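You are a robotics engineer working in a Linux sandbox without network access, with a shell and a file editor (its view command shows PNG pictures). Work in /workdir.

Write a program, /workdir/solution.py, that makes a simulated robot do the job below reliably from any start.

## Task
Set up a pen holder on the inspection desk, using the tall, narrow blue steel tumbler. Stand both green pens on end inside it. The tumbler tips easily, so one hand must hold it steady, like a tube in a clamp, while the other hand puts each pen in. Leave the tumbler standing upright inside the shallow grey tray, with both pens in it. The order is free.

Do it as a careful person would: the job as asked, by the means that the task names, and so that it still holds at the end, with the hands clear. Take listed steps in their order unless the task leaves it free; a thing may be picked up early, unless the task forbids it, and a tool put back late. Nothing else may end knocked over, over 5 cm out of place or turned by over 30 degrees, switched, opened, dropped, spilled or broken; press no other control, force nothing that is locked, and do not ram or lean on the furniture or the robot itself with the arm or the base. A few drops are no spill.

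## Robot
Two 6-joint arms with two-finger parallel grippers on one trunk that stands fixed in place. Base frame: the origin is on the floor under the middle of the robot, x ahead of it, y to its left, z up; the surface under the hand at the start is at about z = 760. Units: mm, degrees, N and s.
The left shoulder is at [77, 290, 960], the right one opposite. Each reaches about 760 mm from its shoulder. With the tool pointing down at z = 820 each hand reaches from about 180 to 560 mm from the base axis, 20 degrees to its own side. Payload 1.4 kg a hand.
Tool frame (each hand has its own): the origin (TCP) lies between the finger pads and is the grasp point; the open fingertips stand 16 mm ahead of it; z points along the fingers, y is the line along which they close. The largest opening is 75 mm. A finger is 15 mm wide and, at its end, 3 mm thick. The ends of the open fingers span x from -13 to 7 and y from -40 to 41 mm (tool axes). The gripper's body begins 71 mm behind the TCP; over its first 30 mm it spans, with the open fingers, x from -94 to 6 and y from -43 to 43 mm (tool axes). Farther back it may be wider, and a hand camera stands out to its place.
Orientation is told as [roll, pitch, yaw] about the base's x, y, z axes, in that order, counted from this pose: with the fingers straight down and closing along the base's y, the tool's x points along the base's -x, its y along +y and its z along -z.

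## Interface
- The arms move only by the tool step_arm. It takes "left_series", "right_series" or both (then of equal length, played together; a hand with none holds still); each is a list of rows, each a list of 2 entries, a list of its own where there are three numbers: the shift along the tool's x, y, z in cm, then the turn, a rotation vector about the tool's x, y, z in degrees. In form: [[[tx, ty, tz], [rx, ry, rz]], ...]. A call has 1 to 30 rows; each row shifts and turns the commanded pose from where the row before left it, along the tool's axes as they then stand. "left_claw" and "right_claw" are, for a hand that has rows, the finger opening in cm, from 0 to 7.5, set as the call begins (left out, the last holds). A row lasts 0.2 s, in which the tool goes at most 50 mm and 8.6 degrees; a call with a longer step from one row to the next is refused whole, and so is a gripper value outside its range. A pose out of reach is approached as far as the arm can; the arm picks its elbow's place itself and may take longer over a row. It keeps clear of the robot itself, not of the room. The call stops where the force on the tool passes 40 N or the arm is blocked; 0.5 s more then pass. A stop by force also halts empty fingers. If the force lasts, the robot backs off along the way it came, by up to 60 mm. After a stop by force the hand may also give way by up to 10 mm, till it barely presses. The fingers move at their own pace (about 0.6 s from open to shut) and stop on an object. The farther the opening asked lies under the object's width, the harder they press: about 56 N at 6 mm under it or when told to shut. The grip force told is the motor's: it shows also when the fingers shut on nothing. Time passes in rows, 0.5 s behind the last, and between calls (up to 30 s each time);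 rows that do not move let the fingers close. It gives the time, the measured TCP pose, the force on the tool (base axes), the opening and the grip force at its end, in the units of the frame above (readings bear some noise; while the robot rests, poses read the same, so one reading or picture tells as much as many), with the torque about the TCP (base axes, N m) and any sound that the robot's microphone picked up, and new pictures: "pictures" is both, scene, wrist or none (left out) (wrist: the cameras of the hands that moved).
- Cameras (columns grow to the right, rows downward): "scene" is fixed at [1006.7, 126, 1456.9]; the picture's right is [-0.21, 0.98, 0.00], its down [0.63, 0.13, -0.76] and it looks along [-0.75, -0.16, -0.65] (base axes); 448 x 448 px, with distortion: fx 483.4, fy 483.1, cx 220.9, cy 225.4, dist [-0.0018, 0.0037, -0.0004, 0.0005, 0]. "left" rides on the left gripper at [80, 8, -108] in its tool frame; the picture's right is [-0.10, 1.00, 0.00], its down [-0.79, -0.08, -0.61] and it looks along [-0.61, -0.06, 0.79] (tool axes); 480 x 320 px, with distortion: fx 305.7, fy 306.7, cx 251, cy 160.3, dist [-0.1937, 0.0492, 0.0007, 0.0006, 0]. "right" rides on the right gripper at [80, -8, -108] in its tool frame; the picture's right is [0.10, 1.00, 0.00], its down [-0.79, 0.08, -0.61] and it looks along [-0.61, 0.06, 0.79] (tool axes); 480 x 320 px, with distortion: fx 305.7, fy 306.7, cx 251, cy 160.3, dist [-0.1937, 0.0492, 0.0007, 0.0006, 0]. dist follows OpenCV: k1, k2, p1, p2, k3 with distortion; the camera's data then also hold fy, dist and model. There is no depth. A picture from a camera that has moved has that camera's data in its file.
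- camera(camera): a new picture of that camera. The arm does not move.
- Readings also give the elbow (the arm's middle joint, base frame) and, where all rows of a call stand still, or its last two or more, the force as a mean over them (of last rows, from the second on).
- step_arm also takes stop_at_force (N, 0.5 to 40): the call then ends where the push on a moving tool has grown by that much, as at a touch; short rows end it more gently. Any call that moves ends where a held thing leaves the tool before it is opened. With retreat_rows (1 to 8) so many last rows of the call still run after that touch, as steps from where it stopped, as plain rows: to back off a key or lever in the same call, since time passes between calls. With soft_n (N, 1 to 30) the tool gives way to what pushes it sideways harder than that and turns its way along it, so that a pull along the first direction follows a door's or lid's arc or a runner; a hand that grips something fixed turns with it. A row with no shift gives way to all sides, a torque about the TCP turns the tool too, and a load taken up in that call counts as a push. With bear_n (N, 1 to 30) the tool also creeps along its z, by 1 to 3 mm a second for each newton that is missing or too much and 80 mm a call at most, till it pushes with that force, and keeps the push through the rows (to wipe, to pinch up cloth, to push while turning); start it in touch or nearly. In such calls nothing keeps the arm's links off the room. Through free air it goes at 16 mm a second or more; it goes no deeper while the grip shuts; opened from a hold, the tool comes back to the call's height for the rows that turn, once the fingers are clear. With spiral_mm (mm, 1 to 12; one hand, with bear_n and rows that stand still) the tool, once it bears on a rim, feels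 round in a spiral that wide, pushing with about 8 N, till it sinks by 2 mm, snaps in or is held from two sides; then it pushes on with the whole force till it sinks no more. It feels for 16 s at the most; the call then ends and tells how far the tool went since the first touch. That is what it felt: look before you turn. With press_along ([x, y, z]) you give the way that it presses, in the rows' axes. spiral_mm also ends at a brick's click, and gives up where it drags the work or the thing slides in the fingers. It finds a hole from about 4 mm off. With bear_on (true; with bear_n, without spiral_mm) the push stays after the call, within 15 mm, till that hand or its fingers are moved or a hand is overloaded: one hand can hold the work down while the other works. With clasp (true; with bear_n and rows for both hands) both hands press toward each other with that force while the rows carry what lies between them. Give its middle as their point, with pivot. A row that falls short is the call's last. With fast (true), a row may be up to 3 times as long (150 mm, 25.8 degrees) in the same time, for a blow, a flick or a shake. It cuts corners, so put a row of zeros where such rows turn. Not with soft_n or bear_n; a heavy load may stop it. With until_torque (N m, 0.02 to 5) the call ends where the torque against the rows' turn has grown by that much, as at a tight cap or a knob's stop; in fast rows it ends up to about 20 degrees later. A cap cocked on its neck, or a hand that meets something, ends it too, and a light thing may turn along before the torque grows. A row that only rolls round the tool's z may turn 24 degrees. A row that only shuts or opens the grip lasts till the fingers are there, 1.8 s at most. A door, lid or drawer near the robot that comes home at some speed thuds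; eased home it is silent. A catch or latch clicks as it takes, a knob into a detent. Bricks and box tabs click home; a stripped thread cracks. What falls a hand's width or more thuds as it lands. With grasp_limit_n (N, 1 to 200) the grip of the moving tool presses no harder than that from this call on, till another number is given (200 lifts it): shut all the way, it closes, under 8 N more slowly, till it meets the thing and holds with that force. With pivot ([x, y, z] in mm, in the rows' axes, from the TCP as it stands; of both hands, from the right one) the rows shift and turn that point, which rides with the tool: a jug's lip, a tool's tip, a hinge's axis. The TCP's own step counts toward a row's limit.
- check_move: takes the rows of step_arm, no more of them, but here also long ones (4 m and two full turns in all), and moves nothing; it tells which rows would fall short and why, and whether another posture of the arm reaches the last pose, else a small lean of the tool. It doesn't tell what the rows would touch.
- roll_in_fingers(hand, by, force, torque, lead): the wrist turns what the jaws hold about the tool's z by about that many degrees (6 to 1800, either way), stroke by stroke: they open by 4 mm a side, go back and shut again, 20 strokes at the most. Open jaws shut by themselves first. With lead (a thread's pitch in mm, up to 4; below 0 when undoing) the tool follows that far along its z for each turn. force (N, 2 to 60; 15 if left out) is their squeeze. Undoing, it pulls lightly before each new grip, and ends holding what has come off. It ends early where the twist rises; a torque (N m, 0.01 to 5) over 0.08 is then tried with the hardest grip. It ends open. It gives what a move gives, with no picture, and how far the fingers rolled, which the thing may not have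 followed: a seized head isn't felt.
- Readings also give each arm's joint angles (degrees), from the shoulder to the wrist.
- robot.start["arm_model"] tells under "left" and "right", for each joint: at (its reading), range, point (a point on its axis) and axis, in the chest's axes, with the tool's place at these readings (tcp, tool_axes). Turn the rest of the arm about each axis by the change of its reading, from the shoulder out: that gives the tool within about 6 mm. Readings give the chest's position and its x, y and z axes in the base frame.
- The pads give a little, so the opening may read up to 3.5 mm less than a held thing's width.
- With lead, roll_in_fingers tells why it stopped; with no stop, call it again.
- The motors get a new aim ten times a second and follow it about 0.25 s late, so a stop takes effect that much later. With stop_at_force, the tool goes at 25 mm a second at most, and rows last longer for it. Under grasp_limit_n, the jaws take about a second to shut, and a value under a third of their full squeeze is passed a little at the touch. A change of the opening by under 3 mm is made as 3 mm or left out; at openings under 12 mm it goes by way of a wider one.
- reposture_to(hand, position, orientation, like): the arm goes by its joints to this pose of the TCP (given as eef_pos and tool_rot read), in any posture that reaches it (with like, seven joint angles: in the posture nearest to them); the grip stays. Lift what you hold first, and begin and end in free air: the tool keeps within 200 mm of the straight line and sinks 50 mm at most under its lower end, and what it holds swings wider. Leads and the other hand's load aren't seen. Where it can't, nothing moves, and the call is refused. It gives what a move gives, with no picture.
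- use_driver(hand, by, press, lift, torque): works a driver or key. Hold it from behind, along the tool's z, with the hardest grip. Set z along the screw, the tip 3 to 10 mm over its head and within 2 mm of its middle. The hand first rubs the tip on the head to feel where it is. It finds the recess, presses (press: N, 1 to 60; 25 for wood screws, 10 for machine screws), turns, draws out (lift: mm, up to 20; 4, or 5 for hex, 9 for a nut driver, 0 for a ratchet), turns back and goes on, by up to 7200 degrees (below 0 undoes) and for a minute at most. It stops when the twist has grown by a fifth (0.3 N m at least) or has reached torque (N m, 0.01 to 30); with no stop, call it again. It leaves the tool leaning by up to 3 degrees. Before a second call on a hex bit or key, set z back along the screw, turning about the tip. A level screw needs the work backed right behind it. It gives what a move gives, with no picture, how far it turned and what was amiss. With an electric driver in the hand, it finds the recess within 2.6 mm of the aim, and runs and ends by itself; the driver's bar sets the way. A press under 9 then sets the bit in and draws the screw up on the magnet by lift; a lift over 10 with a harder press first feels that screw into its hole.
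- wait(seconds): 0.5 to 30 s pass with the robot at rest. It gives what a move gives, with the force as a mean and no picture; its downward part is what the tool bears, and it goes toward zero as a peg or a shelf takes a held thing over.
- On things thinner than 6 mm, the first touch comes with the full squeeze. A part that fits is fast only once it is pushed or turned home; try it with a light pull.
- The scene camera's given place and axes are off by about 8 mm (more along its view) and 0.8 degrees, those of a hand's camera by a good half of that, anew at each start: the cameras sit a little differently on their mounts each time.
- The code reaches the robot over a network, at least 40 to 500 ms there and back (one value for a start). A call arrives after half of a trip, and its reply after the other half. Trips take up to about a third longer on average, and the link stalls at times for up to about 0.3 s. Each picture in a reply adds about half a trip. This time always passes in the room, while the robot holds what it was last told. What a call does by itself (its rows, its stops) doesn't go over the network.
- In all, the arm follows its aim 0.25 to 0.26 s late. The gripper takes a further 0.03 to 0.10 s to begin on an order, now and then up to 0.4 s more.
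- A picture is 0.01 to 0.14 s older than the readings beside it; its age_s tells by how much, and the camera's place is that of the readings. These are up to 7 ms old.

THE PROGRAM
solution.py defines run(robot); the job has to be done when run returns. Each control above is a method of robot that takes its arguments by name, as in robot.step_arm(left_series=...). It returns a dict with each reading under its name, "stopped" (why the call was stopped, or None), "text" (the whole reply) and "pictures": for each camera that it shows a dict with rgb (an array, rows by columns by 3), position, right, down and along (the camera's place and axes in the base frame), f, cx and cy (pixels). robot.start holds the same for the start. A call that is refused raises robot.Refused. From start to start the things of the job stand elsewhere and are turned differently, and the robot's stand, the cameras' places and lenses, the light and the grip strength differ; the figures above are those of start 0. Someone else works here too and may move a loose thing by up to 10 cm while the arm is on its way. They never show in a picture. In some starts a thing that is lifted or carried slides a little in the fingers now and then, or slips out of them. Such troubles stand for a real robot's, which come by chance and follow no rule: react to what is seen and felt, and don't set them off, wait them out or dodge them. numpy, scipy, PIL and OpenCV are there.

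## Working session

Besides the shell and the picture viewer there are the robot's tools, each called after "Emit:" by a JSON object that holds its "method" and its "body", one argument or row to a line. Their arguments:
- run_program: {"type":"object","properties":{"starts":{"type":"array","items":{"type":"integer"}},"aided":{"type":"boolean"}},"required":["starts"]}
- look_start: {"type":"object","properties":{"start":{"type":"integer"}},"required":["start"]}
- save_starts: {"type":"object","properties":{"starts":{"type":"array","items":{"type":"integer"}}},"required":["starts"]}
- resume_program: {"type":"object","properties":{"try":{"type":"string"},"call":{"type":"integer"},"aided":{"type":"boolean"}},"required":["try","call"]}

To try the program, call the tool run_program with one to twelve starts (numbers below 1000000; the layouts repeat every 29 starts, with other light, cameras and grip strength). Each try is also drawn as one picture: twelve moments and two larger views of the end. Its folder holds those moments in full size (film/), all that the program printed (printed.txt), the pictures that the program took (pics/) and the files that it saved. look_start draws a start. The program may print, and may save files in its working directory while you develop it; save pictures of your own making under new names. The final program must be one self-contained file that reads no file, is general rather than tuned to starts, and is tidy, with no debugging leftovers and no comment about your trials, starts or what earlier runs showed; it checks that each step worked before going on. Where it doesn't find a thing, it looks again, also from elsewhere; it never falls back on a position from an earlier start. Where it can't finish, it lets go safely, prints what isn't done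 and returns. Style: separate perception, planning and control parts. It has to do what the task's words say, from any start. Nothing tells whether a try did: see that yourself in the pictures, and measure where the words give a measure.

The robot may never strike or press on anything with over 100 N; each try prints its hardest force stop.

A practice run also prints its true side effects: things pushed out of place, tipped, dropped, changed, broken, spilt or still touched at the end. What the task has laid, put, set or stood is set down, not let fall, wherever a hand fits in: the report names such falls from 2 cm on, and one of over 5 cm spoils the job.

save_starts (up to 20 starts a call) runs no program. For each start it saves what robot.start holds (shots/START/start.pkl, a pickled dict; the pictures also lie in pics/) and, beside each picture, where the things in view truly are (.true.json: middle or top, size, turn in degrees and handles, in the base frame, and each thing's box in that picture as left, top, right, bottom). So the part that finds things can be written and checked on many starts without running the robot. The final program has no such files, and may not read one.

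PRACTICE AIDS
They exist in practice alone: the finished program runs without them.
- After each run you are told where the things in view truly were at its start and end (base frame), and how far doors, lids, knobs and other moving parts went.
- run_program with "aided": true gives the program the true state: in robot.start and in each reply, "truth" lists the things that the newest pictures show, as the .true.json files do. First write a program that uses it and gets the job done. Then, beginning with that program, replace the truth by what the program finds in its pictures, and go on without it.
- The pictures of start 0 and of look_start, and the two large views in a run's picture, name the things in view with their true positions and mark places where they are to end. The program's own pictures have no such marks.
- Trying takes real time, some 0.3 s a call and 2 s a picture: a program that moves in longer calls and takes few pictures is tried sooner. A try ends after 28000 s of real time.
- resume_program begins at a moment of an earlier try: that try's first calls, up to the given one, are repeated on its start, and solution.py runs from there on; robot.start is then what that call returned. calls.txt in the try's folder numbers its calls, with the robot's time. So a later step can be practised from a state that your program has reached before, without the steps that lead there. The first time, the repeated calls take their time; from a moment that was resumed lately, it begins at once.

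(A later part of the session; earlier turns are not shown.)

```bash
cd /workdir; cat src/c_planning.py; sed -n 606,611p src/b_perception.py
```

```text
# ======================================================================================
# Planning
# ======================================================================================

Posture = namedtuple("Posture", "joints opening")
Band = namedtuple("Band", "front back right")
Plan = namedtuple("Plan", "score joints choice")

PARKED = np.array([-15, 0, 83, 72, 90, 0.0])


def box_gap(points, low, high):
    beyond = np.maximum(low - points, points - high)
    return norm(np.maximum(beyond, 0), axis=-1) + np.minimum(beyond.max(-1), 0)


def cylinder_gap(points, radius, height):
    flat = np.stack([norm(points[..., :2], axis=-1), points[..., Z]], -1)
    return box_gap(flat, [-radius, 0], [radius, height])


def load_spheres(shape, grip):
    """Spheres in the tool frame that cover a held thing; grip is its pose in the tool frame."""
    if shape is Pen:
        centres, radius = Pen.AXIS, Pen.RADIUS
    else:
        centres, radius = np.outer(np.linspace(Tumbler.RADIUS, 145, 4), [0, 0, 1]), Tumbler.RADIUS
    return np.c_[transform(grip, centres), np.full(len(centres), radius)]


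def between(start, end, shares):
    """Poses on the straight way from start to end."""
    change = difference(end, start)
    return np.array([nudge(start, share * change) for share in shares])


def widened(band, tumbler, tray, pens):
    """The band, grown to take in the desk under these things."""
    front, back, right = band
    extents = [(pen @ shift(Pen.BALANCE), 15, Pen.AXIS - [Pen.BALANCE, 0, 0]) for pen in pens]
    extents += [(tumbler, 30, Tumbler.RADIUS * np.r_[np.eye(3), -np.eye(3)]), (tray, 60, Tray.rectangle(Tray.OUTER)[0])]
    for pose, supported, points in extents:
        if pose is not None:
            front, right = min(front, pose[X, 3] - supported), min(right, pose[Y, 3] - 130)
            back = max(back, transform(pose, points)[:, X].max())
    return Band(front, back, right)


class Room(namedtuple("Room", "arms errors postures tumbler tray pens band")):
    """A snapshot of all that an arm has to keep clear of. The band is the strip of desk known to be
    free of other things."""

    def holding(self, hand, joints, opening):
        return self._replace(postures={**self.postures, hand: Posture(joints, opening)})

    def without(self, name):
        return self._replace(pens={other: pen for other, pen in self.pens.items() if other != name},
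                             tumbler=None if name == "tumbler" else self.tumbler)

    def desk_gap(self, points):
        """How far points on the desk lie from the things on it."""
        gaps = [np.full(points.shape[:-1], 1e3)]
        for pose, low, high in [(self.tray, -Tray.OUTER, Tray.OUTER)] + [
                (pen, [Pen.BUTTON, -Pen.RADIUS], [Pen.TIP, Pen.RADIUS]) for pen in self.pens.values()]:
            if pose is not None:
                gaps.append(box_gap(transform(inv(pose), points)[..., :2], low, high))
        if self.tumbler is not None:
            gaps.append(norm((points - position(self.tumbler))[..., :2], axis=-1) - Tumbler.RADIUS)
        return np.min(gaps, 0)

    def slack(self, hand, joints):
        arm = self.arms[hand]
        return np.minimum(arm.slack(joints - self.errors[hand]), arm.slack(joints) + 6)

    def clearance(self, hand, joints, opening, load=None, touching=()):
        """Smallest gap round the arm for each set of joint angles. The fingers and the load may touch
        the obstacles named in touching."""
        joints = np.nan_to_num(joints)
        arm = self.arms[hand]
        centres, radii = arm.spheres(joints, opening)
        in_hand = np.arange(len(radii)) < len(hand_spheres(opening))
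        may_touch = np.arange(len(radii)) < 4 * len(FINGER)
        if load is not None:
            centres = np.concatenate([centres, transform(arm.tool(joints), load[:, :3])], -2)
            radii = np.r_[radii, load[:, 3]]
            in_hand, may_touch = (np.r_[mask, np.ones(len(load), bool)] for mask in (in_hand, may_touch))
        height, beyond = centres[..., Z] - DESK, centres[..., X] - self.band.back - 15
        gaps = {"desk": height,
                "back": np.where(beyond > 0, (height - beyond) / 1.2, 1e3),
                "beam": box_gap(centres, [-150, -400, 790], [135, 400, 895]),
                "pole": norm(centres[..., :2], axis=-1) - 45,
                "shoulder": np.where(in_hand, cylinder_gap(centres - arm.base + [0, 0, 70], 60, 130), 1e3)}
        if self.tumbler is not None:
            gaps["tumbler"] = cylinder_gap(transform(inv(self.tumbler), centres), Tumbler.RADIUS, Tumbler.HEIGHT)
        if self.tray is not None:
            gaps["tray"] = box_gap(transform(inv(self.tray), centres), [*-Tray.OUTER, 0], [*Tray.OUTER, Tray.HEIGHT])
        for name, pen in self.pens.items():
            gaps[name] = box_gap(transform(inv(pen), centres), [Pen.BUTTON, -5, -5], [Pen.TIP, 5, 5])
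        other = HANDS[hand == "left"]
        others, sizes = self.arms[other].spheres(*self.postures[other])
        squares = np.sum(centres ** 2, -1)[..., None] + np.sum(others ** 2, -1) - 2 * centres @ others.T
        gaps["arm"] = (np.sqrt(np.maximum(squares, 0)) - sizes).min(-1) - 8
        return np.min([np.where(may_touch & (name in touching), 1e3, gap - radii).min(-1)
                       for name, gap in gaps.items()], 0)

    def headroom(self, hand, load=None):
        """How far the hand has to rise straight up to be well clear of everything."""
        joints, opening = self.postures[hand]
        heights = np.arange(0, 181, 20.0)
        raised = self.arms[hand].joints(shift(z=heights) @ self.arms[hand].tool(joints))
        gaps = np.where(self.slack(hand, raised) > -3, self.clearance(hand, raised, opening, load), -99)
        return heights[np.argmax(np.minimum(gaps, 45) - heights / 12)]

    def route(self, hand, goal, opening, load=None):
        """Joint angles along a short way to goal that keeps clear of everything; None if there is none."""
        start = self.postures[hand].joints
        ends = self.clearance(hand, np.array([start, goal]), opening, load)
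        share = np.linspace(0, 1, 31)[:, None]
        chance = np.random.default_rng(0)
        bends = np.r_[np.zeros((1, 2, 6)), chance.normal(size=(500, 2, 6)) * np.geomspace(6, 70, 500)[:, None, None]]
        bends[:, 1] = 0.7 * bends[:, 0] + 0.6 * bends[:, 1]
        limits = Arm.LIMITS + self.errors[hand][:, None] + [3, -3]
        best, best_excess = None, -15
        for batch in np.array_split(bends, 25):
            inner = np.clip(start + np.array([[1 / 3], [2 / 3]]) * (goal - start) + batch, *limits.T)
            paths = ((1 - share) ** 3 * start + 3 * (1 - share) ** 2 * share * inner[:, :1]
                     + 3 * (1 - share) * share ** 2 * inner[:, 1:] + share ** 3 * goal)
            tips = position(self.arms[hand].tool(paths))
            wanted = np.minimum(35, np.minimum(ends[0] - 1 + 0.15 * norm(tips - tips[:, :1], axis=-1),
                                               ends[1] - 1 + 0.15 * norm(tips - tips[:, -1:], axis=-1)))
            gaps = self.clearance(hand, paths, opening, load)
            excess = np.where((gaps > np.minimum(wanted, 8)).all(1), (gaps - wanted).min(1), -99)
            if (excess >= 0).any():
                return paths[np.argmax(excess >= 0)]
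            if excess.max() > best_excess:
                best, best_excess = paths[np.argmax(excess)], excess.max()
        return best


def rank(room, hand, poses, opening, cost=0.0, load=None, touching=(), least_gap=8.0):
    """Joint angles and scores of candidates, each a stack of tool poses. The score is the room in the
    joints and round the arm, less a cost; minus infinity where the candidate is not feasible."""
    joints = room.arms[hand].joints(poses)
    slack = room.slack(hand, joints).min(-1)
    gap, reached = np.full(len(poses), -99.0), np.flatnonzero((slack > 3) & np.isfinite(cost))
    for batch in np.array_split(reached, len(reached) // 200 + 1):
        gap[batch] = room.clearance(hand, joints[batch], opening, load, touching).min(-1)
    return joints, np.where(gap > least_gap, -60 / np.maximum(slack, 1) - 120 / np.maximum(gap, 1) - cost, -np.inf)


def best_plan(choices, joints, scores):
    """The best of ranked candidates; None if none is feasible."""
    best = np.argmax(scores)
    return Plan(scores[best], joints[best], [values[best] for values in choices]) if np.isfinite(scores[best]) else None


def best_of(plans):
    """The name and plan with the best score among named plans; both None if there is no plan."""
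    feasible = [(name, plan) for name, plan in plans.items() if plan is not None]
    return max(feasible, key=lambda pair: pair[1].score, default=(None, None))


def plan_view(room, hand, target, opening, depression, azimuth=range(-120, 121, 15)):
    """A posture, above the tumbler's rim, from which the hand's camera sees a point beyond the fingers."""
    azimuth, depression, distance = grid(azimuth, depression, (240, 290, 350, 430))
    eyes = target - distance[:, None] * (turn(Z, azimuth) @ turn(Y, depression))[:, :3, X]
    poses = shift(*eyes.T) @ facing(azimuth, depression + 27) @ shift(*-HAND_CAMERA)
    travel = np.nan_to_num(np.abs(room.arms[hand].joints(poses) - room.postures[hand].joints).max(-1))
    cost = np.where(poses[:, Z, 3] < DESK + Tumbler.HEIGHT + 35, np.inf, travel / 15 + distance / 60)
    return best_plan([azimuth], *rank(room, hand, poses[:, None], opening, cost, least_gap=25))


# ---- The right hand takes a pen by its button end, leaning so that the fingertips can follow it into
# ---- the tumbler. A pen that lies badly for this is first laid down elsewhere.

PEN_ALONG, PEN_DIP = -35.0, 123.0
PEN_OPENING, PEN_RELEASE = 36.0, 18.0
PEN_HOVER, PEN_LIFT = 55.0, 25.0
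PEN_GRIP = 45.0
ON_DESK = ("desk", "back")


def pen_grasp(along=PEN_ALONG, way=1, dip=PEN_DIP, roll=0.0):
    """Tool pose in the pen's frame: the TCP over x = along, the camera's side towards way * x, the
    fingertips on the desk."""
    tool = turn(X, roll) @ facing(90 + 90 * np.asarray(way), dip)
    tips = transform(tool, hand_spheres(2 * Pen.RADIUS)[:FINGERTIP_SPHERES, :3])
    aside = np.sin(np.radians(roll)) * (FINGER[0, 0] * np.sin(np.radians(dip)) - Pen.RADIUS)
    return shift(along, -aside, -Pen.RADIUS - tips[..., Z].min(-1)) @ tool


def rank_picks(room, name, poses, cost):
    """Rank grasps, given as tool poses, with the hovering pose over each."""
    cost = np.where(poses[:, X, 3] < room.band.front + 5, np.inf, cost)
    stages = shift(z=np.array([PEN_HOVER, 0])) @ poses[:, None]
    return rank(room.without(name), "right", stages, PEN_OPENING, cost, touching=ON_DESK)


def edge_cost(room, pens):
    """The cost of lifting pens that lie close to the desk's front edge."""
    return np.maximum(room.band.front + 70 - transform(pens, Pen.AXIS)[..., X].min(-1), 0) / 2.5


def plan_pick(room, name):
    """A grasp from which the pen can go straight into the tumbler."""
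    dip, roll = grid([PEN_DIP, PEN_DIP - 6], [-7, 0, 7])
    pen, grasps = room.pens[name], pen_grasp(dip=dip, roll=roll)
    cost = (PEN_DIP - dip) / 2 + abs(roll) / 3 + edge_cost(room, pen)
    return best_plan([grasps], *rank_picks(room, name, pen @ grasps, cost))


def rank_relay_grasps(room, name):
    along, way, dip, roll = grid(Pen.BALANCE + np.array([-40, 0, 35]), [1, -1], [52, 64, 77, 90, 105],
                                 np.arange(-24, 25, 6))
    grasps = pen_grasp(along, way, dip, roll)
    cost = abs(along - Pen.BALANCE) / 15 + abs(dip - 90) / 30 + (roll / 6) ** 2
    return (grasps, *rank_picks(room, name, room.pens[name] @ grasps, cost))


def pen_places(room):
    """Poses of a pen lying on the desk before the right arm, and their cost: infinite where one is not free."""
    front, back, right = room.band
    x, y, yaw = grid(np.linspace(front + 35, back - 35, 6), np.arange(right, -60, 40), np.arange(0, 360, 20))
    places = shift(x, y, DESK + Pen.REST) @ turn(Z, yaw) @ shift(-Pen.BALANCE)
    axes = transform(places, Pen.AXIS)
    free = (room.desk_gap(axes) > 35) & (axes[..., X] > front + 15) & (axes[..., X] < back)
    return places, np.where(free.all(1), edge_cost(room, places), np.inf)


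def plan_put_back(room, grip):
    """A place at which to lay down the pen as it is held."""
    places, cost = pen_places(room)
    poses = shift(z=np.array([PEN_HOVER, PEN_LIFT, 0])) @ (places @ inv(grip))[:, None]
    return best_plan([places], *rank(room, "right", poses, PEN_OPENING, cost, touching=ON_DESK))


def plan_relay(room, name):
    """A grasp, and a place to lay the pen down from which it is easy to pick for the tumbler; failing that,
    a place on the way to one."""
    pen, others = room.pens[name], room.without(name)
    places, cost = pen_places(others)
    moves = difference(places, pen)
    effort = (norm(moves[:, :3], axis=1) + abs(moves[:, 5])) / 60
    _, worth = rank_picks(room, name, places @ pen_grasp(), cost + effort)
    easiest = position(places[np.argmax(worth)])
    progress = norm(position(pen) - easiest) - norm(position(places) - easiest, axis=1)
    halfway = np.where(progress > 40, progress / 20 - abs(moves[:, 5]) / 10 - cost - 25, -np.inf)
    grasps, joints, scores = rank_relay_grasps(room, name)
    for merits in (worth, halfway):
        good, plans = np.argsort(-merits)[:60], []
        ways = np.array([between(pen, place, np.linspace(0, 1, 7)) for place in places[good]])
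        ways = np.concatenate([shift(z=PEN_LIFT) @ ways, ways[:, -1:], shift(z=PEN_HOVER) @ ways[:, -1:]], 1)
        for k in np.argsort(-scores)[:16]:
            _, totals = rank(others, "right", ways @ grasps[k], PEN_OPENING, -scores[k] - 2 * merits[good],
                             load_spheres(Pen, inv(grasps[k])), ON_DESK)
            best = np.argmax(totals)
            if np.isfinite(totals[best]):
                plans.append(Plan(totals[best], joints[k], [grasps[k], places[good[best]]]))
        if plans:
            return max(plans, key=lambda plan: plan.score)
    return None


Insertion = namedtuple("Insertion", "beside raised over entering entered aligned home")


def insertion(tumbler, grip, azimuth):
    """Tool poses that take a held pen, tip first, down into the tumbler. They are laid out by the fingertips'
    corner: how far it is short of the axis, how high over the rim, and the pen's tilt. The mouth has room for
    a pen that has sagged a little in the fingers, so the hand does not make up for that."""
    corner = transform(inv(grip), [[FINGER_EDGE, 0, FINGER[0, 0]]])[0, X]
    sag = np.clip(-difference(grip, inv(pen_grasp()))[3 + Y], 0, 12)
    length = Pen.TIP - corner
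    lead = length * np.sin(np.radians(5 + sag))
    stages = [(100, 25, 0), (100, length + 21, -5), (lead, length + 21, -5), (0.8 * lead, length - 27, -5),
              (0, 25, 5), (-6, 8, 12), (-6, -22, 12)]
    mouth = shift(*position(tumbler @ shift(z=Tumbler.HEIGHT))) @ turn(Z, azimuth)
    return Insertion(*[mouth @ shift(-short, 0, height) @ turn(Y, 90 + tilt - sag) @ turn(X, 180) @ shift(-corner)
                       @ inv(grip) for short, height, tilt in stages])


def plan_insertion(room, grip, failed=()):
    """The side from which to put a held pen in, by preference not near an azimuth at which this has failed."""
    azimuth = np.arange(-15, 136, 5.0)
    poses = np.stack(insertion(room.tumbler, grip, azimuth), 1)
    cost = sum(np.maximum(20 - abs(azimuth - other), 0) / 2 for other in failed)
    return best_plan([azimuth], *rank(room, "right", poses, 2 * Pen.RADIUS, cost, load_spheres(Pen, grip),
                                      ("tumbler",)))


def sits_well(grip, taken):
    """Whether a held pen has kept close enough to the grip in which it was taken."""
    pivot = norm(difference(grip, taken)[3:])
    return pivot < 16 and position(inv(grip))[X] < PEN_ALONG + 10


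# ---- The left hand holds the tumbler from the side, just under its shoulder.

WIDE, CLAMPED = 75.0, 66.0
CLAMP_HEIGHT, CLAMP_DIP, CLAMP_DEPTH = 115.0, 18.0, 3.0
STANDOFFS = (120.0, 62.0, 34.0, 0.0)
LOW_LIFT, HIGH_LIFT, LEG = 18.0, Tray.HEIGHT + 18, 65.0


def standing(foot, azimuth):
    """The tumbler's pose with its x axis pointing the way the left hand's fingers do."""
    return shift(*np.moveaxis(foot, -1, 0)) @ turn(Z, azimuth)


def side_grasp(standoff=0.0):
    """Tool pose in the tumbler's frame; on the way there it is higher and steeper the farther off it is."""
    far = np.maximum(np.asarray(standoff) - STANDOFFS[1], 0)
    height = CLAMP_HEIGHT + 0.12 * standoff + 0.6 * far
    return shift(CLAMP_DEPTH - standoff, 0, height) @ facing(0, CLAMP_DIP + 0.45 * far)


def plan_clamp(room):
    azimuth = np.arange(-115, 31, 5.0)
    poses = standing(position(room.tumbler), azimuth)[:, None] @ side_grasp(np.array(STANDOFFS))
    return best_plan([azimuth], *rank(room, "left", poses, WIDE, abs(azimuth + 85) / 8, touching=("tumbler",)))


def rank_carries(room, start, feet, azimuth, cost, last):
    """Rank places to carry the tumbler to; last is a further tool pose in its frame that must be reached."""
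    share = np.linspace(0, 1, 5)
    ways = standing(position(start) + share[:, None] * (feet - position(start))[:, None] + [0, 0, HIGH_LIFT],
                    heading(start) + share * (azimuth - heading(start))[:, None])
    goals = standing(feet, azimuth)
    poses = np.concatenate([ways @ side_grasp(), goals[:, None] @ np.array([last, side_grasp()])], 1)
    cost = cost + abs(azimuth - heading(start)) / 40
    return (goals, *rank(room.without("tumbler"), "left", poses, CLAMPED, cost))


def rate_work(room):
    """How well the right hand can get at the pens and the tumbler's mouth; minus infinity if it cannot."""
    plan = plan_insertion(room, inv(pen_grasp()))
    return -np.inf if plan is None else plan.score + sum(rate_pen(room, name) for name in room.pens)


def rate_pen(room, name):
    pick = plan_pick(room, name)
    rating = max(-np.inf if pick is None else pick.score, rank_relay_grasps(room, name)[2].max() - 8)
    if rating < -35:
        rating = max(rating, rank_relay_grasps(room.holding("left", PARKED, PEN_OPENING), name)[2].max() - 25)
    return max(rating, -90)


def plan_workplace(room, start):
    """A better place for the left hand to hold the tumbler while it is filled; None if it is best left."""
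    band = room.band
    x, y, azimuth = grid(np.linspace(band.front + 40, band.back - 40, 7), np.arange(-140, 200, 30),
                         [-105, -90, -75, -60])
    x, y = (np.r_[values, np.full(4, value)] for values, value in ((x, start[X, 3]), (y, start[Y, 3])))
    azimuth = np.r_[azimuth, azimuth[:4]]
    feet = np.stack(np.broadcast_arrays(x, y, DESK), -1)
    cost = np.where(room.without("tumbler").desk_gap(feet) > Tumbler.RADIUS + 20,
                    6 + norm(feet - position(start), axis=1) / 50, np.inf)
    goals, joints, scores = rank_carries(room, start, feet, azimuth, cost, side_grasp())
    slack = np.clip(room.slack("left", room.postures["left"].joints), 1, None)
    best, best_score = None, rate_work(room) - 60 / slack - 6
    crowding = sum(np.maximum(200 - norm(feet - position(pen), axis=1), 0) / 10 for pen in room.pens.values())
    for k in np.argsort(crowding - scores)[:60]:
        if scores[k] - 8 - 5 * len(room.pens) > best_score:
            score = scores[k] + rate_work(room._replace(tumbler=goals[k]).holding("left", joints[k, -1], CLAMPED))
            if score > best_score:
                best, best_score = goals[k], score
    return best


def plan_fetch(room, held, relaid):
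    """What to do next about the pens, as a kind of step, a pen's name and a plan: "move" the tumbler from its held
    pose, "pick" a pen for it, "relay" one, or "make way" with the left hand for a relay. The kind is None if
    nothing helps."""
    workplace = plan_workplace(room, held) if rate_work(room) < -20 * (1 + len(room.pens)) else None
    if workplace is not None:
        return "move", None, workplace
    name, pick = best_of({name: plan_pick(room, name) for name in room.pens})
    if pick is not None and (pick.score > -18 or name == relaid):
        return "pick", name, pick
    other, relay = best_of({name: plan_relay(room, name) for name in room.pens})
    if relay is not None:
        return "relay", other, relay
    if pick is not None:
        return "pick", name, pick
    name, relay = best_of({name: plan_relay(room.holding("left", PARKED, PEN_OPENING), name) for name in room.pens})
    return relay and "make way", name, relay


def plan_delivery(room, start):
    """How far along the tray and at what azimuth the tumbler is to stand, with room for the hand to draw back."""
    along, azimuth = grid([-28, -14, 0, 14, 28], np.arange(-115, 46, 5.0))
    feet = transform(room.tray, np.stack(np.broadcast_arrays(along, 0, Tray.FLOOR), -1))
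    _, joints, scores = rank_carries(room, start, feet, azimuth, abs(along) / 6, side_grasp(STANDOFFS[1]))
    return best_plan([along, azimuth], joints, scores)


def next_leg(room, pose, goal):
    """The next way point for the carried tumbler: low over the desk, higher near the tray, and straight up
    where it hangs too low. None once it hangs upright over its goal."""
    way = (position(goal) - position(pose)) * [1, 1, 0]
    shares = np.linspace(0, LEG / max(norm(way), LEG), 13)
    gaps = room._replace(pens={}).desk_gap(position(pose) + np.outer(shares, way)) - Tumbler.RADIUS
    near = gaps < np.clip(gaps[0] - 1, 0, 25)
    high = near[:13 if pose[Z, 3] > DESK + Tray.HEIGHT else 4].any()
    share = shares[-1 if high or not near.any() else np.argmax(near) - 1]
    rise = DESK + (HIGH_LIFT if high else LOW_LIFT) - pose[Z, 3]
    if rise > 7:
        return shift(z=rise) @ pose
    if norm(way) < 6 and lean(pose) < 3 and abs(heading(goal) - heading(pose)) < 5:
        return None
    azimuth = heading(pose) + share * (heading(goal) - heading(pose))
    return standing(position(pose) + share * way + [0, 0, rise], azimuth)


def in_mouth(tumbler, pen):
    """Whether a pen's tip is inside the tumbler."""
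    tip = position(inv(tumbler) @ pen @ shift(Pen.TIP))
    return tip[Z] < Tumbler.HEIGHT and norm(tip[:2]) < Tumbler.MOUTH


def over_mouth(tumbler, pen):
    """Whether a pen that fell from here might well land in the tumbler."""
    return norm(position(inv(tumbler) @ pen @ shift(Pen.TIP))[:2]) < 2 * Tumbler.MOUTH


def in_tray(tray, tumbler):
    return bool((abs(position(inv(tray) @ tumbler)[:2]) < Tray.INNER - Tumbler.RADIUS + 8).all())


        if self.fuse(name, picture, camera, match, 30):
            return True
        self.anchors, self.mean, self.cov = before
        return False
```

```bash
cd /workdir; cat src/d_control.py
```

```text
# ======================================================================================
# Control
# ======================================================================================

class Setback(Exception):
    """A step did not work out."""


class Body:
    """Moves the arms and keeps the latest readings. Poses given and returned are true poses: the readings
    corrected by the believed joint errors."""

    def __init__(self, robot):
        self.robot = robot
        self.arms = {hand: Arm(hand, robot.start["chest position"]) for hand in HANDS}
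        self.belief = Belief(self.arms)
        self.take_in(robot.start)
        self.aims = {hand: self.read_pose(hand) for hand in HANDS}

    def take_in(self, reading):
        self.reading = reading
        for hand in HANDS:
            joints = self.arms[hand].joints(self.read_pose(hand))
            told = np.delete(reading[hand + "_joint angles"], 2)
            self.belief.read_joints[hand] = joints if np.abs(joints - told).max() < 2 else told

    def read_pose(self, hand):
        pose = shift(*self.reading[hand + "_eef_pos"])
        pose[:3, :3] = Rotation.from_euler("xyz", self.reading[hand + "_tool_rot"], degrees=True).as_matrix()
        return pose @ turn(Y, 180)

    def tool(self, hand):
        return self.belief.tool(hand)

    def opening(self, hand):
        return self.reading[hand + "_grip_width"]

    def step(self, hand, aims, opening=None, **options):
        """Play aims for the readings as rows."""
        if opening is not None:
            options[hand + "_claw"] = opening / 10
        before, aims = self.belief.read_joints[hand], np.array(aims)
        steps = difference(inv(np.r_[[self.aims[hand]], aims[:-1]]) @ aims, np.eye(4))
        options[hand + "_series"] = [[(step[:3] / 10).tolist(), step[3:].tolist()] for step in steps]
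        try:
            self.take_in(self.robot.step_arm(**options))
        except self.robot.Refused as refusal:
            raise Setback(f"a move was refused: {refusal}") from None
        cut_short = self.reading["stopped"] or any("out of reach" in key for key in self.reading)
        self.aims[hand] = self.read_pose(hand) if cut_short or "bear_n" in options else aims[-1]
        moved = np.sqrt(min(1, 0.03 + np.abs(self.belief.read_joints[hand] - before).max() / 60))
        self.belief.loosen_joints(hand, 2.5 * moved, 0.7 * moved)
        if self.reading["stopped"]:
            raise Setback(self.reading["stopped"])

    def follow(self, hand, path, pace=30.0, **options):
        """Move along true joint angles, easing in and out, at up to pace mm a row."""
        arm = self.arms[hand]
        path = np.r_[[self.belief.joints(hand)], path] - self.belief.error(hand)
        poses = arm.tool(path)
        steps = difference(poses[1:], poses[:-1])
        lengths = np.maximum(norm(steps[:, :3], axis=1) / pace, norm(steps[:, 3:], axis=1) / min(6, pace / 3))
        ends = np.r_[0, np.cumsum(lengths + 1e-6)]
        speeds = np.ones(int(ends[-1]) + 2)
        speeds[[0, -1]] = 0.5
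        marks = np.cumsum(speeds) / speeds.sum() * ends[-1]
        lead = difference(self.aims[hand], poses[0])
        aims = [nudge(pose, lead) for pose in arm.tool(np.stack([np.interp(marks, ends, q) for q in path.T], -1))]
        aims.append(aims[-1])
        for first in range(0, len(aims), 30):
            self.step(hand, aims[first:first + 30], **options)
        if norm(position(self.read_pose(hand)) - position(poses[-1])) > 35:
            raise Setback(f"the {hand} hand did not arrive")

    def slide(self, hand, target, pace=15.0, **options):
        """Move the tool straight to a pose."""
        path = self.arms[hand].joints(between(self.tool(hand), target, np.linspace(0.1, 1, 10)))
        if np.isnan(path).any():
            raise Setback(f"the {hand} hand cannot reach")
        self.follow(hand, path, pace, **options)

    def settle(self, hand, target, mm=2.0, tries=4, **options):
        """Move straight to a pose and work the soft joints closer to it; gives the distance left."""
        for attempt in range(tries + 1):
            error = difference(target, self.tool(hand))
            print("      settle", error)  #dbg
            if attempt == tries or (norm(error[:3]) < mm and norm(error[3:]) < 0.7 * mm):
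                return norm(error[:3])
            self.slide(hand, nudge(self.tool(hand), error * (1 if attempt < 2 else 0.7)), **options)

    def grip(self, hand, opening, rows=4, **options):
        self.step(hand, [self.aims[hand]] * rows, opening, **options)

    def press_down(self, hand, force, rows, **options):
        down = -self.tool(hand)[Z, :3]
        self.step(hand, [self.aims[hand]] * rows, bear_n=force, press_along=down.tolist(), **options)

    def touch_down(self, hand, height, force=3, leeway=20):
        """Sink until the hand or its load meets something, which is expected with the TCP at this height and
        no more than leeway under it; gives how much higher it was."""
        before = self.tool(hand)[Z, 3]
        while before > height - leeway:
            self.press_down(hand, force, 7)
            now = self.tool(hand)[Z, 3]
            if before - now < 4:
                print("      touched", now - height)  #dbg
                return now - height
            before = now
        raise Setback(f"the {hand} hand came down on nothing")

    def lower(self, hand, target, mm, pace):
        """Settle on a pose further down, but do not push on against what holds the hand up; whether it got there."""
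        for _ in range(3):
            left = self.settle(hand, target, mm, 1, pace=pace)
            if self.tool(hand)[Z, 3] > target[Z, 3] + 12 and self.reading[hand + "_wrist_force"][Z] > 4:
                return False
            if left < mm:
                break
        return left < mm + 10


View = namedtuple("View", "picture camera")


class Eyes:
    """Takes pictures and keeps the belief up to date with what they show."""

    def __init__(self, body):
        self.body, self.belief = body, body.belief
        self.mounts, self.pointing = {}, {}
        for hand in HANDS:
            picture = Picture(body.robot.start["pictures"][hand])
            told = inv(body.read_pose(hand)) @ picture.pose
            self.mounts[hand] = calibrate_mount(picture, told, body.opening(hand))
            print("  mount", hand, difference(self.mounts[hand], told))  #dbg

    def view(self, source, data=None):
        """A picture, and a function that gives its camera's true pose for a state of the belief."""
        body, belief = self.body, self.belief
        picture = Picture(data or body.robot.camera(camera=source)["pictures"][source])
        if source == "scene":
            def camera(state=None):
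                return nudge(picture.pose, belief.error("scene", state))
        else:
            picture.hide_own_hand(inv(self.mounts[source]), body.opening(source))

            def camera(state=None):
                return belief.tool(source, state) @ self.mounts[source]
        for hand in HANDS:
            if hand != source:
                centres, radii = body.arms[hand].spheres(belief.joints(hand), body.opening(hand))
                picture.hide_spheres(transform(inv(camera()), centres), radii)
                picture.hide_fingers(inv(camera()) @ belief.tool(hand), body.opening(hand), 10)
        return View(picture, camera)

    def fuse(self, view, name, match, gate=25):
        """Take in a match, turned by its shape's symmetry to agree with the believed pose."""
        angle = heading(inv(view.camera() @ match.pose) @ self.belief.pose(name))
        spin = turn(Z, angle if match.shape is Tumbler else 180 * round(angle / 180))
        match = match._replace(pose=match.pose @ spin, points=transform(inv(spin), match.points))
        return self.belief.fuse(name, *view, match, gate)

    def resting_pose(self, view, match):
        """Where a matched thing is, given that it rests on the desk or in the tray."""
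        seen = view.camera() @ match.pose
        height, tray = DESK + match.shape.REST, self.belief.pose("tray")
        sight = position(seen) - position(view.camera())

        def at(level):
            x, y, _ = position(seen) + sight * np.clip((level - seen[Z, 3]) / sight[Z], -0.2, 0.2)
            return shift(x, y, level) @ turn(Z, heading(seen))

        raised = at(height + Tray.FLOOR)
        return raised if match.shape is Tumbler and tray is not None and in_tray(tray, raised) else at(height)

    def adopt(self, view, name, match):
        """Begin anew on a thing that rests where a match shows it."""
        return match.shape.is_whole(match) and self.belief.adopt(name, self.resting_pose(view, match), *view, match)

    def track(self, view, name):
        """Confirm a thing near where it is believed to be."""
        matches = best_matches(view.picture, SHAPES[name], view.camera(), [self.belief.pose(name)])
        return bool(matches) and self.fuse(view, name, matches[0])

    def track_held(self, view, name):
        """Confirm a carried thing, which may have crept or slipped in the fingers."""
        shape = SHAPES[name]
        guesses = self.belief.pose(name) @ shape.SLIDES
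        for match in best_matches(view.picture, shape, view.camera(), guesses, favour=1.4)[:1]:
            for spread, gate in ((shape.CREEP, 13), (shape.SLIP, 25)):
                self.belief.loosen(name, spread)
                if self.fuse(view, name, match, gate):
                    return True
        return False

    def find(self, view, name):
        """Look for the tumbler or the tray: first where it is believed to be, then all over the desk."""
        known, shape = self.belief.knows(name), SHAPES[name]
        if known and self.track(view, name):
            return True
        for match in best_matches(view.picture, shape, view.camera(), shape.guesses(view.picture, view.camera())):
            if known and self.fuse(view, name, match):
                return True
            if (not known or self.may_replace(view, name, match)) and self.adopt(view, name, match):
                return True
        if known and self.misses(view, name):
            self.belief.forget(name)
        return False

    def may_replace(self, view, name, match):
        """Whether a match can be the thing after all: it is near the believed place, or that place is in view."""
        believed = self.belief.pose(name)
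        pose = inv(view.camera()) @ believed
        shown = view.picture.shows(transform(pose, match.shape.outline(position(inv(pose)))[0]))
        return norm(position(self.resting_pose(view, match)) - position(believed)) < 150 or shown.mean() > 0.7

    def misses(self, view, name):
        """Whether a picture plainly shows that a thing is not where it is believed to be."""
        pose = inv(view.camera()) @ self.belief.pose(name)
        gone = SHAPES[name].is_gone(view.picture, pose)
        print("      gone?", name, gone, round(self.belief.doubt(name, view.camera), 1))  #dbg
        return gone and (name in self.belief.carriers or self.belief.doubt(name, view.camera) < SHAPES[name].RADIUS + 4)

    def past(self, view, name):
        """The view without what lies behind the tumbler or a pen."""
        picture = copy(view.picture)
        picture.free_depth = picture.free_depth.copy()
        if self.belief.knows(name):
            pose = inv(view.camera()) @ self.belief.pose(name)
            points = transform(pose, SHAPES[name].outline(position(inv(pose)))[0])
            if len(points) and points[:, Z].min() > 20:
                picture.hide(points, points[:, Z].mean())
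        return view._replace(picture=picture)

    def find_pens(self, view, names):
        """Match the pens that lie on the desk in a picture to these names; gives the names that were seen."""
        picture, belief, seen, strangers = view.picture, self.belief, [], []

        def nearest_unseen(match):
            place = position(self.resting_pose(view, match))
            return min(((norm(position(belief.pose(name)) - place), name)
                        for name in names if name not in seen and belief.knows(name)), default=(np.inf, None))

        guesses = Pen.guesses(picture, view.camera()) + [belief.pose(name) for name in names if belief.knows(name)]
        for match in sorted(best_matches(picture, Pen, view.camera(), guesses), key=lambda one: nearest_unseen(one)[0]):
            distance, name = nearest_unseen(match)
            if distance < 200 and self.fuse(view, name, match):
                seen.append(name)
            else:
                strangers.append(match)
        missed = [name for name in names if name not in seen and belief.knows(name) and self.misses(view, name)]
        for match in strangers:
            distance, name = nearest_unseen(match)
            vacant = [other for other in names if other not in seen and (other in missed or not belief.knows(other))]
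            if distance > 30 and vacant and name not in vacant:
                distance, name = 0, vacant[0]
            if (distance < 130 or name in vacant) and self.adopt(view, name, match):
                seen.append(name)
                self.pointing[name] = 0
        for name in missed:
            if name not in seen:
                belief.forget(name)
        for name in seen:
            self.note_pointing(view, name)
        return seen

    def note_pointing(self, view, name):
        """Add up the evidence for which way a pen points, and turn it round if that is the likelier way."""
        evidence = self.pointing[name] + Pen.pointing(view.picture, inv(view.camera()) @ self.belief.pose(name))
        print("      pointing", name, round(self.pointing[name], 2), round(evidence, 2))  #dbg
        if evidence < 0:
            self.belief.anchors[name] = self.belief.anchors[name] @ turn(Z, 180)
        self.pointing[name] = min(abs(evidence), 0.5)
```

```bash
cd /workdir; cat src/e_task.py
```

```text
# ======================================================================================
# The job
# ======================================================================================

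def require(outcome, trouble):
    if not outcome:
        raise Setback(trouble)
    return outcome


class Job:
    """The steps of the job. Each checks its own outcome and raises Setback where it failed."""

    LOOKOUTS = (("left", 250), ("left", 0), ("right", -200), ("right", 50), ("right", -400), ("right", 250))
    MOST_STEPS, MOST_SETBACKS = 60, 16

    def __init__(self, robot):
        self.body = Body(robot)
        self.eyes, self.belief = Eyes(self.body), self.body.belief
        self.loose = list(PENS)
        self.lost_over_mouth = set()
        self.failed_azimuths = []
        self.way_in = []
        self.relaid = None
        self.clamped = False
        self.footing = None
        self.band = Band(np.inf, -np.inf, np.inf)
        for source in ("scene",) + HANDS:
            self.survey(source, robot.start["pictures"][source])

    # ---- Looking

    def lying(self):
        return [name for name in self.loose if name not in self.belief.carriers]

    def held_pen(self):
        return next((name for name in self.loose if name in self.belief.carriers), None)

    def unknown(self, names):
        return [name for name in names if not self.belief.knows(name)]

    def survey(self, source, data=None):
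        """Look for all things in one picture; gives the names of those seen. Once both pens are taken to be
        in the tumbler, any pen that is seen on the desk is loose again."""
        eyes, seen = self.eyes, []
        view = eyes.view(source, data)
        look = eyes.track_held if "tumbler" in self.belief.carriers else eyes.track if self.clamped else eyes.find
        if look(view, "tumbler"):
            seen.append("tumbler")
        view = eyes.past(view, "tumbler")
        if eyes.find(view, "tray"):
            seen.append("tray")
        pens = eyes.find_pens(view, self.lying() if self.loose else PENS)
        self.loose = self.loose or pens
        return seen + pens

    def search(self, names):
        """Look from one place after another until all these things have been seen afresh."""
        missing = set(names) - set(self.survey("scene"))
        first = "right" if missing & set(PENS) else "left"
        for hand, y in sorted(self.LOOKOUTS, key=lambda lookout: lookout[0] != first):
            if missing and not (hand == "left" and self.clamped):
                if hand == "left" or not self.clamped:
                    self.park(HANDS[hand == "left"])
                room = self.room()
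                target = np.array([np.clip((room.band.front + room.band.back) / 2, 350, 550), y, DESK])
                plan = plan_view(room, hand, target, WIDE, (40, 55, 70))
                if plan is not None:
                    self.go(hand, plan.joints[0], WIDE)
                    missing -= set(self.survey(hand) + self.survey("scene"))
        return not missing

    def room(self):
        belief = self.belief
        tumbler = None if "tumbler" in belief.carriers else belief.pose("tumbler")
        pens = {name: belief.pose(name) for name in self.lying() if belief.knows(name)}
        self.band = widened(self.band, tumbler, belief.pose("tray"), pens.values())
        postures = {hand: Posture(belief.joints(hand), self.body.opening(hand)) for hand in HANDS}
        return Room(self.body.arms, {hand: belief.error(hand) for hand in HANDS}, postures, tumbler,
                    belief.pose("tray"), pens, self.band if np.isfinite(self.band.back) else Band(250, 650, -400))

    # ---- Getting about

    def go(self, hand, joints, opening, load=None):
        """Move through free air to a posture; with a load the grip stays as it is."""
        path = self.room().route(hand, joints, opening, load)
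        require(path is not None, f"there is no clear way for the {hand} arm")
        self.body.follow(hand, path[1:], opening=opening if load is None else None)

    def park(self, hand):
        if np.abs(self.belief.joints(hand) - PARKED).max() > 10:
            self.go(hand, PARKED, PEN_OPENING)

    def rise(self, hand, mm):
        self.body.slide(hand, shift(z=mm) @ self.body.tool(hand))

    def holds_tumbler(self):
        return 2 * Tumbler.MOUTH < self.body.opening("left") < WIDE - 4

    def holds_pen(self):
        return abs(self.body.opening("right") - 2 * Pen.RADIUS) < 5

    # ---- The tumbler

    def clamp(self):
        """Close the left hand round the standing tumbler."""
        body, belief, eyes = self.body, self.belief, self.eyes
        self.park("right")
        plan = require(plan_clamp(self.room()), "the left hand cannot get round the tumbler")
        middle = position(belief.pose("tumbler")) + [0, 0, 100]
        lookout = plan_view(self.room(), "left", middle, WIDE, (30, 40, 50), plan.choice[0] + np.arange(-30, 31, 10))
        if lookout is not None:
            self.go("left", lookout.joints[0], WIDE)
            require("tumbler" in self.survey("left"), "the left hand does not see the tumbler")
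            plan = require(plan_clamp(self.room()), "the left hand cannot get round the tumbler")
        self.go("left", plan.joints[0], WIDE)

        def target(standoff):
            return standing(position(belief.pose("tumbler")), plan.choice[0]) @ side_grasp(standoff)

        for standoff, tolerance in zip(STANDOFFS, (15, 5, 2.5)):
            for _ in range(3):
                body.settle("left", target(standoff), tolerance / 2)
                belief.loosen("tumbler", (2, 2, 0, 0, 0, 0))
                require(eyes.find(eyes.view("left"), "tumbler"), "the tumbler is out of sight")
                offset = norm(position(target(standoff)) - position(body.tool("left")))
                require(offset < 20 + tolerance, "the tumbler has been moved")
                if offset < tolerance:
                    break
        require(body.settle("left", target(0), tries=2, pace=8) < 8, "the left hand is held up")
        require(not eyes.misses(eyes.view("left"), "tumbler"), "the tumbler is not between the fingers")
        body.grip("left", 0, 6, grasp_limit_n=12)
        require(abs(body.opening("left") - CLAMPED) < 4, "the left hand missed the tumbler")
        body.grip("left", 0, 2, grasp_limit_n=200)
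        belief.loosen("tumbler", (2, 2, 0, 0.7, 0.7, 0))
        self.clamped, self.footing = True, self.held_pose()

    def held_pose(self):
        """The clamped tumbler's pose, upright and turned with the hand."""
        return standing(position(self.belief.pose("tumbler")), heading(self.body.tool("left"), Z))

    def take_up_tumbler(self):
        """From here on the tumbler goes with the left hand and may shift in it, until it has been stood anew."""
        if "tumbler" not in self.belief.carriers:
            self.belief.put("tumbler", self.held_pose(), (2, 2, 2, 1, 1, 1), "left")

    def bring(self, pose):
        """Move the carried tumbler slowly to a pose."""
        self.body.settle("left", pose @ inv(self.belief.grip("tumbler")), 4, 3, pace=5)
        require(self.holds_tumbler(), "the tumbler has slipped from the fingers")

    def has_slid(self):
        grasp = inv(self.belief.grip("tumbler"))
        return grasp[Z, 3] > CLAMP_HEIGHT + 12 or self.body.opening("left") < CLAMPED - 4

    def carry(self, goal):
        """Carry the tumbler leg by leg, watching how it sits in the fingers, and stand it at goal()."""
        belief, planned = self.belief, goal()
        self.take_up_tumbler()
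        for _ in range(30):
            require(norm(position(goal()) - position(planned)) < 30, "the tray has been moved")
            room, pose = self.room(), belief.pose("tumbler")
            print("      carried", position(pose), round(lean(pose), 1), "grasp", position(inv(belief.grip("tumbler"))))  #dbg
            leg = next_leg(room, pose, goal())
            if leg is None:
                self.stand(goal())
                return
            if self.has_slid() and room.desk_gap(position(pose)[None])[0] > Tumbler.RADIUS + 8:
                self.stand(standing([*position(pose)[:2], DESK], heading(pose)))
                self.unclamp()
                raise Setback("the tumbler slid in the fingers and was set down")
            self.bring(leg)
            self.survey("scene")
        raise Setback("the tumbler does not get to its place")

    def stand(self, pose):
        """Lower the carried tumbler until it stands."""
        body, belief = self.body, self.belief
        self.bring(shift(z=10) @ pose)
        self.survey("scene")
        if lean(belief.pose("tumbler")) > 3:
            self.bring(shift(z=10) @ pose)
        height = body.touch_down("left", (pose @ inv(belief.grip("tumbler")))[Z, 3], leeway=55)
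        require(pose[Z, 3] + height < DESK + Tray.HEIGHT - 13, "the tumbler came down on something")
        x, y, _ = position(belief.pose("tumbler"))
        belief.put("tumbler", shift(x, y, pose[Z, 3]), (5, 5, 0.5, 1, 1, 0.1))
        self.footing = self.held_pose()

    def unclamp(self):
        """Open the left hand and draw it back from the tumbler."""
        self.body.grip("left", WIDE)
        self.clamped = False
        tool = self.body.tool("left")
        away = turn(Z, heading(tool, Z)) @ [-70, 0, 10, 0]
        self.body.slide("left", shift(*away[:3]) @ tool, pace=8)

    def deliver(self):
        """Stand the filled tumbler in the tray and let go."""
        belief = self.belief
        self.park("right")
        self.search(["tray"])
        require(belief.knows("tray"), "the tray was not found")
        require(not self.loose, "a pen lies beside the tumbler")
        self.park("right")
        if "tumbler" in belief.carriers or not in_tray(belief.pose("tray"), belief.pose("tumbler")):
            plan = require(plan_delivery(self.room(), self.held_pose()), "the tray is out of reach")
            along, azimuth = plan.choice
            self.carry(lambda: standing(position(belief.pose("tray") @ shift(along, 0, Tray.FLOOR)), azimuth))
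        self.unclamp()
        self.park("left")

    def delivered(self):
        self.search(["tumbler", "tray"])
        tray, tumbler = self.belief.pose("tray"), self.belief.pose("tumbler")
        return not self.loose and tray is not None and tumbler is not None and in_tray(tray, tumbler)

    # ---- The pens

    def pick(self, name, plan, lift):
        """Close the right hand on a lying pen and lift it."""
        body, belief, eyes = self.body, self.belief, self.eyes
        grasp = plan.choice[0]
        self.lost_over_mouth.discard(name)
        self.go("right", plan.joints[0], PEN_OPENING)

        def look(height):
            """How far the hand is to the side of its place over the pen."""
            belief.loosen(name, (2, 2, 0, 0, 0, 1.5))
            if name not in eyes.find_pens(eyes.past(eyes.view("right"), "tumbler"), self.lying()):
                belief.forget(name)
                raise Setback("the pen is not where it was")
            offset = difference(inv(belief.pose(name)) @ body.tool("right"), shift(z=height) @ grasp)
            print("      offset", height, offset)  #dbg
            require(norm(offset[:2]) < 30 and norm(offset[3:]) < 15, "the pen has been moved")
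            return norm(offset[:2])

        for height, tolerance in ((PEN_HOVER, 12), (20, 5)):
            for _ in range(3):
                body.settle("right", shift(z=height) @ belief.pose(name) @ grasp, tolerance / 2, 3)
                if look(height) < tolerance:
                    break
        propped = abs(grasp[Z, Y]) * (PEN_OPENING / 2 - Pen.RADIUS)
        down = shift(z=propped) @ belief.pose(name) @ grasp
        body.settle("right", shift(z=9) @ down, 1.5, 3)
        require(body.touch_down("right", down[Z, 3]) < 14, "the fingers came down on something")
        require(look(0) < 8, "the fingers came down beside their place")
        if propped > 2:
            body.grip("right", 2 * Pen.RADIUS + 5)
            body.touch_down("right", down[Z, 3] - propped)
        along = position(inv(belief.pose(name)) @ body.tool("right"))[X] - grasp[X, 3]
        body.press_down("right", 2, 7, opening=0, grasp_limit_n=22)
        require(self.holds_pen(), "the fingers missed the pen")
        body.grip("right", 0, 2, grasp_limit_n=PEN_GRIP)
        belief.put(name, body.tool("right") @ inv(shift(along) @ grasp), (3, 1, 3, 1, 2, 1), "right")
        self.rise("right", lift)
        require(self.holds_pen(), "the pen has slipped from the fingers")

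    def lay_down(self, name, place):
        """Move the held pen just over the desk to a place, and let go of it there."""
        body, belief = self.body, self.belief
        tool = inv(belief.grip(name))
        way = between(belief.pose(name), shift(z=PEN_LIFT) @ place, np.linspace(0.05, 1, 20)) @ tool
        body.follow("right", body.arms["right"].joints(way), 18)
        body.settle("right", shift(z=10) @ place @ tool, 3, 2)
        body.touch_down("right", (place @ tool)[Z, 3], 2)
        pen = belief.pose(name)
        belief.put(name, shift(*position(pen)[:2], DESK + Pen.REST) @ turn(Z, heading(pen)), (8, 8, 0.5, 0.1, 0.1, 6))
        body.grip("right", PEN_OPENING)
        self.rise("right", PEN_HOVER + 10)

    def put_back(self, name):
        """Lay the held pen down the way it was taken up; the desk straightens it if it has swung."""
        grip = self.belief.anchors[name]
        self.belief.put(name, self.body.tool("right") @ grip, Pen.CREEP, "right")
        plan = require(plan_put_back(self.room(), grip), "there is no place to lay the pen down")
        self.go("right", plan.joints[0], 2 * Pen.RADIUS, load_spheres(Pen, grip))
        self.lay_down(name, plan.choice[0])

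    def fetch(self):
        """Take up a pen for the tumbler, or else move a pen or the tumbler so that this can be done."""
        self.survey("scene")
        room = self.room()
        require(room.pens, "the pen is not where it was")
        kind, name, plan = plan_fetch(room, self.held_pose(), self.relaid)
        print("  fetch", kind, name, plan.score if name else plan, {n: (position(p), round(heading(p))) for n, p in room.pens.items()})  #dbg
        require(kind, "no pen is within reach")
        if kind == "move":
            self.park("right")
            self.footing = plan
            self.carry(lambda: plan)
        elif kind == "pick":
            self.pick(name, plan, PEN_HOVER)
        else:
            if kind == "make way":
                self.unclamp()
                self.park("left")
            self.pick(name, plan, PEN_LIFT)
            self.lay_down(name, plan.choice[1])
            self.relaid = name

    def check_pen(self, name, sources=("right", "scene"), inside=False):
        """See where the tumbler is and, until it is inside, how the held pen sits in the fingers; gives
        whether the tumbler was seen."""
        require(self.holds_pen(), "the pen has slipped from the fingers")
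        seen = False
        for source in sources:
            view = self.eyes.view(source)
            seen |= self.eyes.track(self.eyes.past(view, name), "tumbler")
            if not inside:
                self.eyes.track_held(self.eyes.past(view, "tumbler"), name)
                P = self.belief.pose(name)  #dbg
                print("      in hand", source, difference(self.belief.grip(name), inv(pen_grasp())), position(P @ shift(20.5)), P[:3, 0] * 100)  #dbg
        return seen

    def back_out(self):
        """Draw the right hand out of the tumbler by the way it went in."""
        arm, height = self.body.arms["right"], self.body.tool("right")[Z, 3]
        way = [joints for joints in reversed(self.way_in) if arm.tool(joints)[Z, 3] > height + 5]
        if way:
            self.body.follow("right", way, 18)
        self.way_in = []

    def insert(self, name):
        """Lower the held pen into the clamped tumbler as far as the fingers go, and let go of it."""
        body, belief = self.body, self.belief
        plan = plan_insertion(self.room(), belief.grip(name), self.failed_azimuths)
        if plan is None or not sits_well(belief.grip(name), belief.anchors[name]):
            self.put_back(name)
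            return

        def stages():
            return insertion(belief.pose("tumbler"), belief.grip(name), plan.choice[0])

        def lower(pose, mm, pace):
            self.way_in.append(belief.joints("right"))
            require(body.lower("right", pose, mm, pace), "the pen does not go in")

        self.failed_azimuths.append(plan.choice[0])
        self.go("right", plan.joints[0], 2 * Pen.RADIUS, load_spheres(Pen, belief.grip(name)))
        seen = self.check_pen(name)
        require(sits_well(belief.grip(name), belief.anchors[name]), "the pen has shifted in the fingers")
        body.slide("right", stages().raised, 20)
        for _ in range(3):
            body.settle("right", stages().over, 3, 3)
            seen |= self.check_pen(name)
            if norm(position(stages().over) - position(body.tool("right"))) < 6:
                break
        require(self.holds_tumbler(), "the left hand has lost the tumbler")
        require(seen, "the tumbler is not seen standing in the left hand")
        require(sits_well(belief.grip(name), belief.anchors[name]), "the pen has shifted in the fingers")
        lower(stages().entering, 12, 10)
        self.check_pen(name)
        require(in_mouth(belief.pose("tumbler"), belief.pose(name)), "the pen has missed the mouth")
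        lower(stages().entered, 3, 12)
        self.check_pen(name, ["right"], inside=True)
        lower(stages().aligned, 1.5, 8)
        self.check_pen(name, ["right"], inside=True)
        lower(shift(z=20) @ stages().home, 1.5, 8)
        lower(stages().home, 2, 6)
        print("      home", difference(stages().home, body.tool("right")))  #dbg
        require(self.holds_pen(), "the pen has slipped from the fingers")
        body.grip("right", PEN_RELEASE)
        self.back_out()
        require(self.eyes.misses(self.eyes.view("right"), name), "the pen has not left the fingers")
        self.loose.remove(name)
        self.failed_azimuths.clear()
        belief.forget(name)

    def seek_pen(self, name):
        """Search the desk for a pen. One that was lost over the mouth and lies nowhere has fallen in."""
        if not self.search([name]):
            require(name in self.lost_over_mouth, "a pen was not found")
            self.loose.remove(name)

    # ---- The whole job

    def advance(self):
        """Do the next step; True once the job is done."""
        self.back_out()
        if self.loose and "tumbler" in self.belief.carriers:
            self.carry(lambda: self.footing)
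        elif self.held_pen() and self.clamped:
            self.insert(self.held_pen())
        elif self.held_pen():
            self.put_back(self.held_pen())
        elif self.unknown(["tumbler"]):
            require(self.search(["tumbler"]), "the tumbler was not found standing")
        elif self.loose and self.unknown(self.loose) == self.loose:
            self.seek_pen(self.loose[0])
        elif self.clamped and self.loose:
            self.fetch()
        elif self.clamped:
            self.deliver()
        elif self.loose or not self.delivered():
            require(self.belief.knows("tumbler"), "the tumbler is not where it was")
            self.clamp()
        else:
            for hand in HANDS:
                self.park(hand)
            return True
        return False

    def recover(self):
        """After a setback: note what the hands still hold, get them clear, and look again."""
        body, belief = self.body, self.belief
        with suppress(Setback):
            body.grip("right", None, 2)
        name = self.held_pen()
        at_tumbler = name and self.clamped and over_mouth(belief.pose("tumbler"), belief.pose(name))
        if name and not self.holds_pen():
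            if at_tumbler and in_mouth(belief.pose("tumbler"), belief.pose(name)):
                self.loose.remove(name)
            elif at_tumbler:
                self.lost_over_mouth.add(name)
            belief.forget(name)
        if self.clamped and not self.holds_tumbler():
            self.clamped = False
            belief.put("tumbler", shift(*position(belief.pose("tumbler"))[:2], DESK), (15, 15, 4, 0.1, 0.1, 0.1))
        load = load_spheres(Pen, belief.grip(self.held_pen())) if self.held_pen() else None
        with suppress(Setback):
            if load is None and body.opening("right") < PEN_RELEASE - 2:
                body.grip("right", PEN_RELEASE)
            self.back_out()
            self.rise("right", self.room().headroom("right", load))
        with suppress(Setback):
            if body.opening("left") < 2 * Tumbler.MOUTH - 20:
                body.grip("left", 2 * Tumbler.MOUTH - 18)
                self.rise("left", 50)
            elif not self.clamped and self.room().clearance("left", belief.joints("left"), WIDE) < 15:
                self.unclamp()
        if "tumbler" not in self.survey("scene") and at_tumbler and self.clamped:
            self.take_up_tumbler()
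            self.survey("scene")

    def work(self):
        """Go on from step to step; whether the job got done."""
        setbacks = 0
        with suppress(Setback):
            if self.unknown(SHAPES):
                self.search(self.unknown(SHAPES))
        for _ in range(self.MOST_STEPS):
            try:
                if self.advance():
                    return True
            except Setback as trouble:
                print(f"Setback: {trouble}.")
                self.recover()
                setbacks += 1
                if setbacks == self.MOST_SETBACKS:
                    break
        return False

    def let_go(self):
        """Set down whatever the hands hold and get them clear."""
        with suppress(Setback):
            self.back_out()
        if self.held_pen():
            with suppress(Setback):
                self.put_back(self.held_pen())
        if "tumbler" in self.belief.carriers:
            with suppress(Setback):
                self.carry(lambda: self.footing)
        with suppress(Setback):
            self.park("right")
        with suppress(Setback):
            if self.clamped:
                self.unclamp()
            self.park("left")

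    def left_undone(self):
        tray, tumbler = self.belief.pose("tray"), self.belief.pose("tumbler")
        undone = [f"{name} is not in the tumbler" for name in self.loose]
        if tray is None or tumbler is None or not in_tray(tray, tumbler):
            undone.append("the tumbler does not stand in the tray")
        return undone or ["the end state could not be confirmed"]


def run(robot):
    job = Job(robot)
    if job.work():
        print("Done: both pens stand in the tumbler, and the tumbler stands in the tray.")
    else:
        job.let_go()
        print(f"Not done: {'; '.join(job.left_undone())}.")
```

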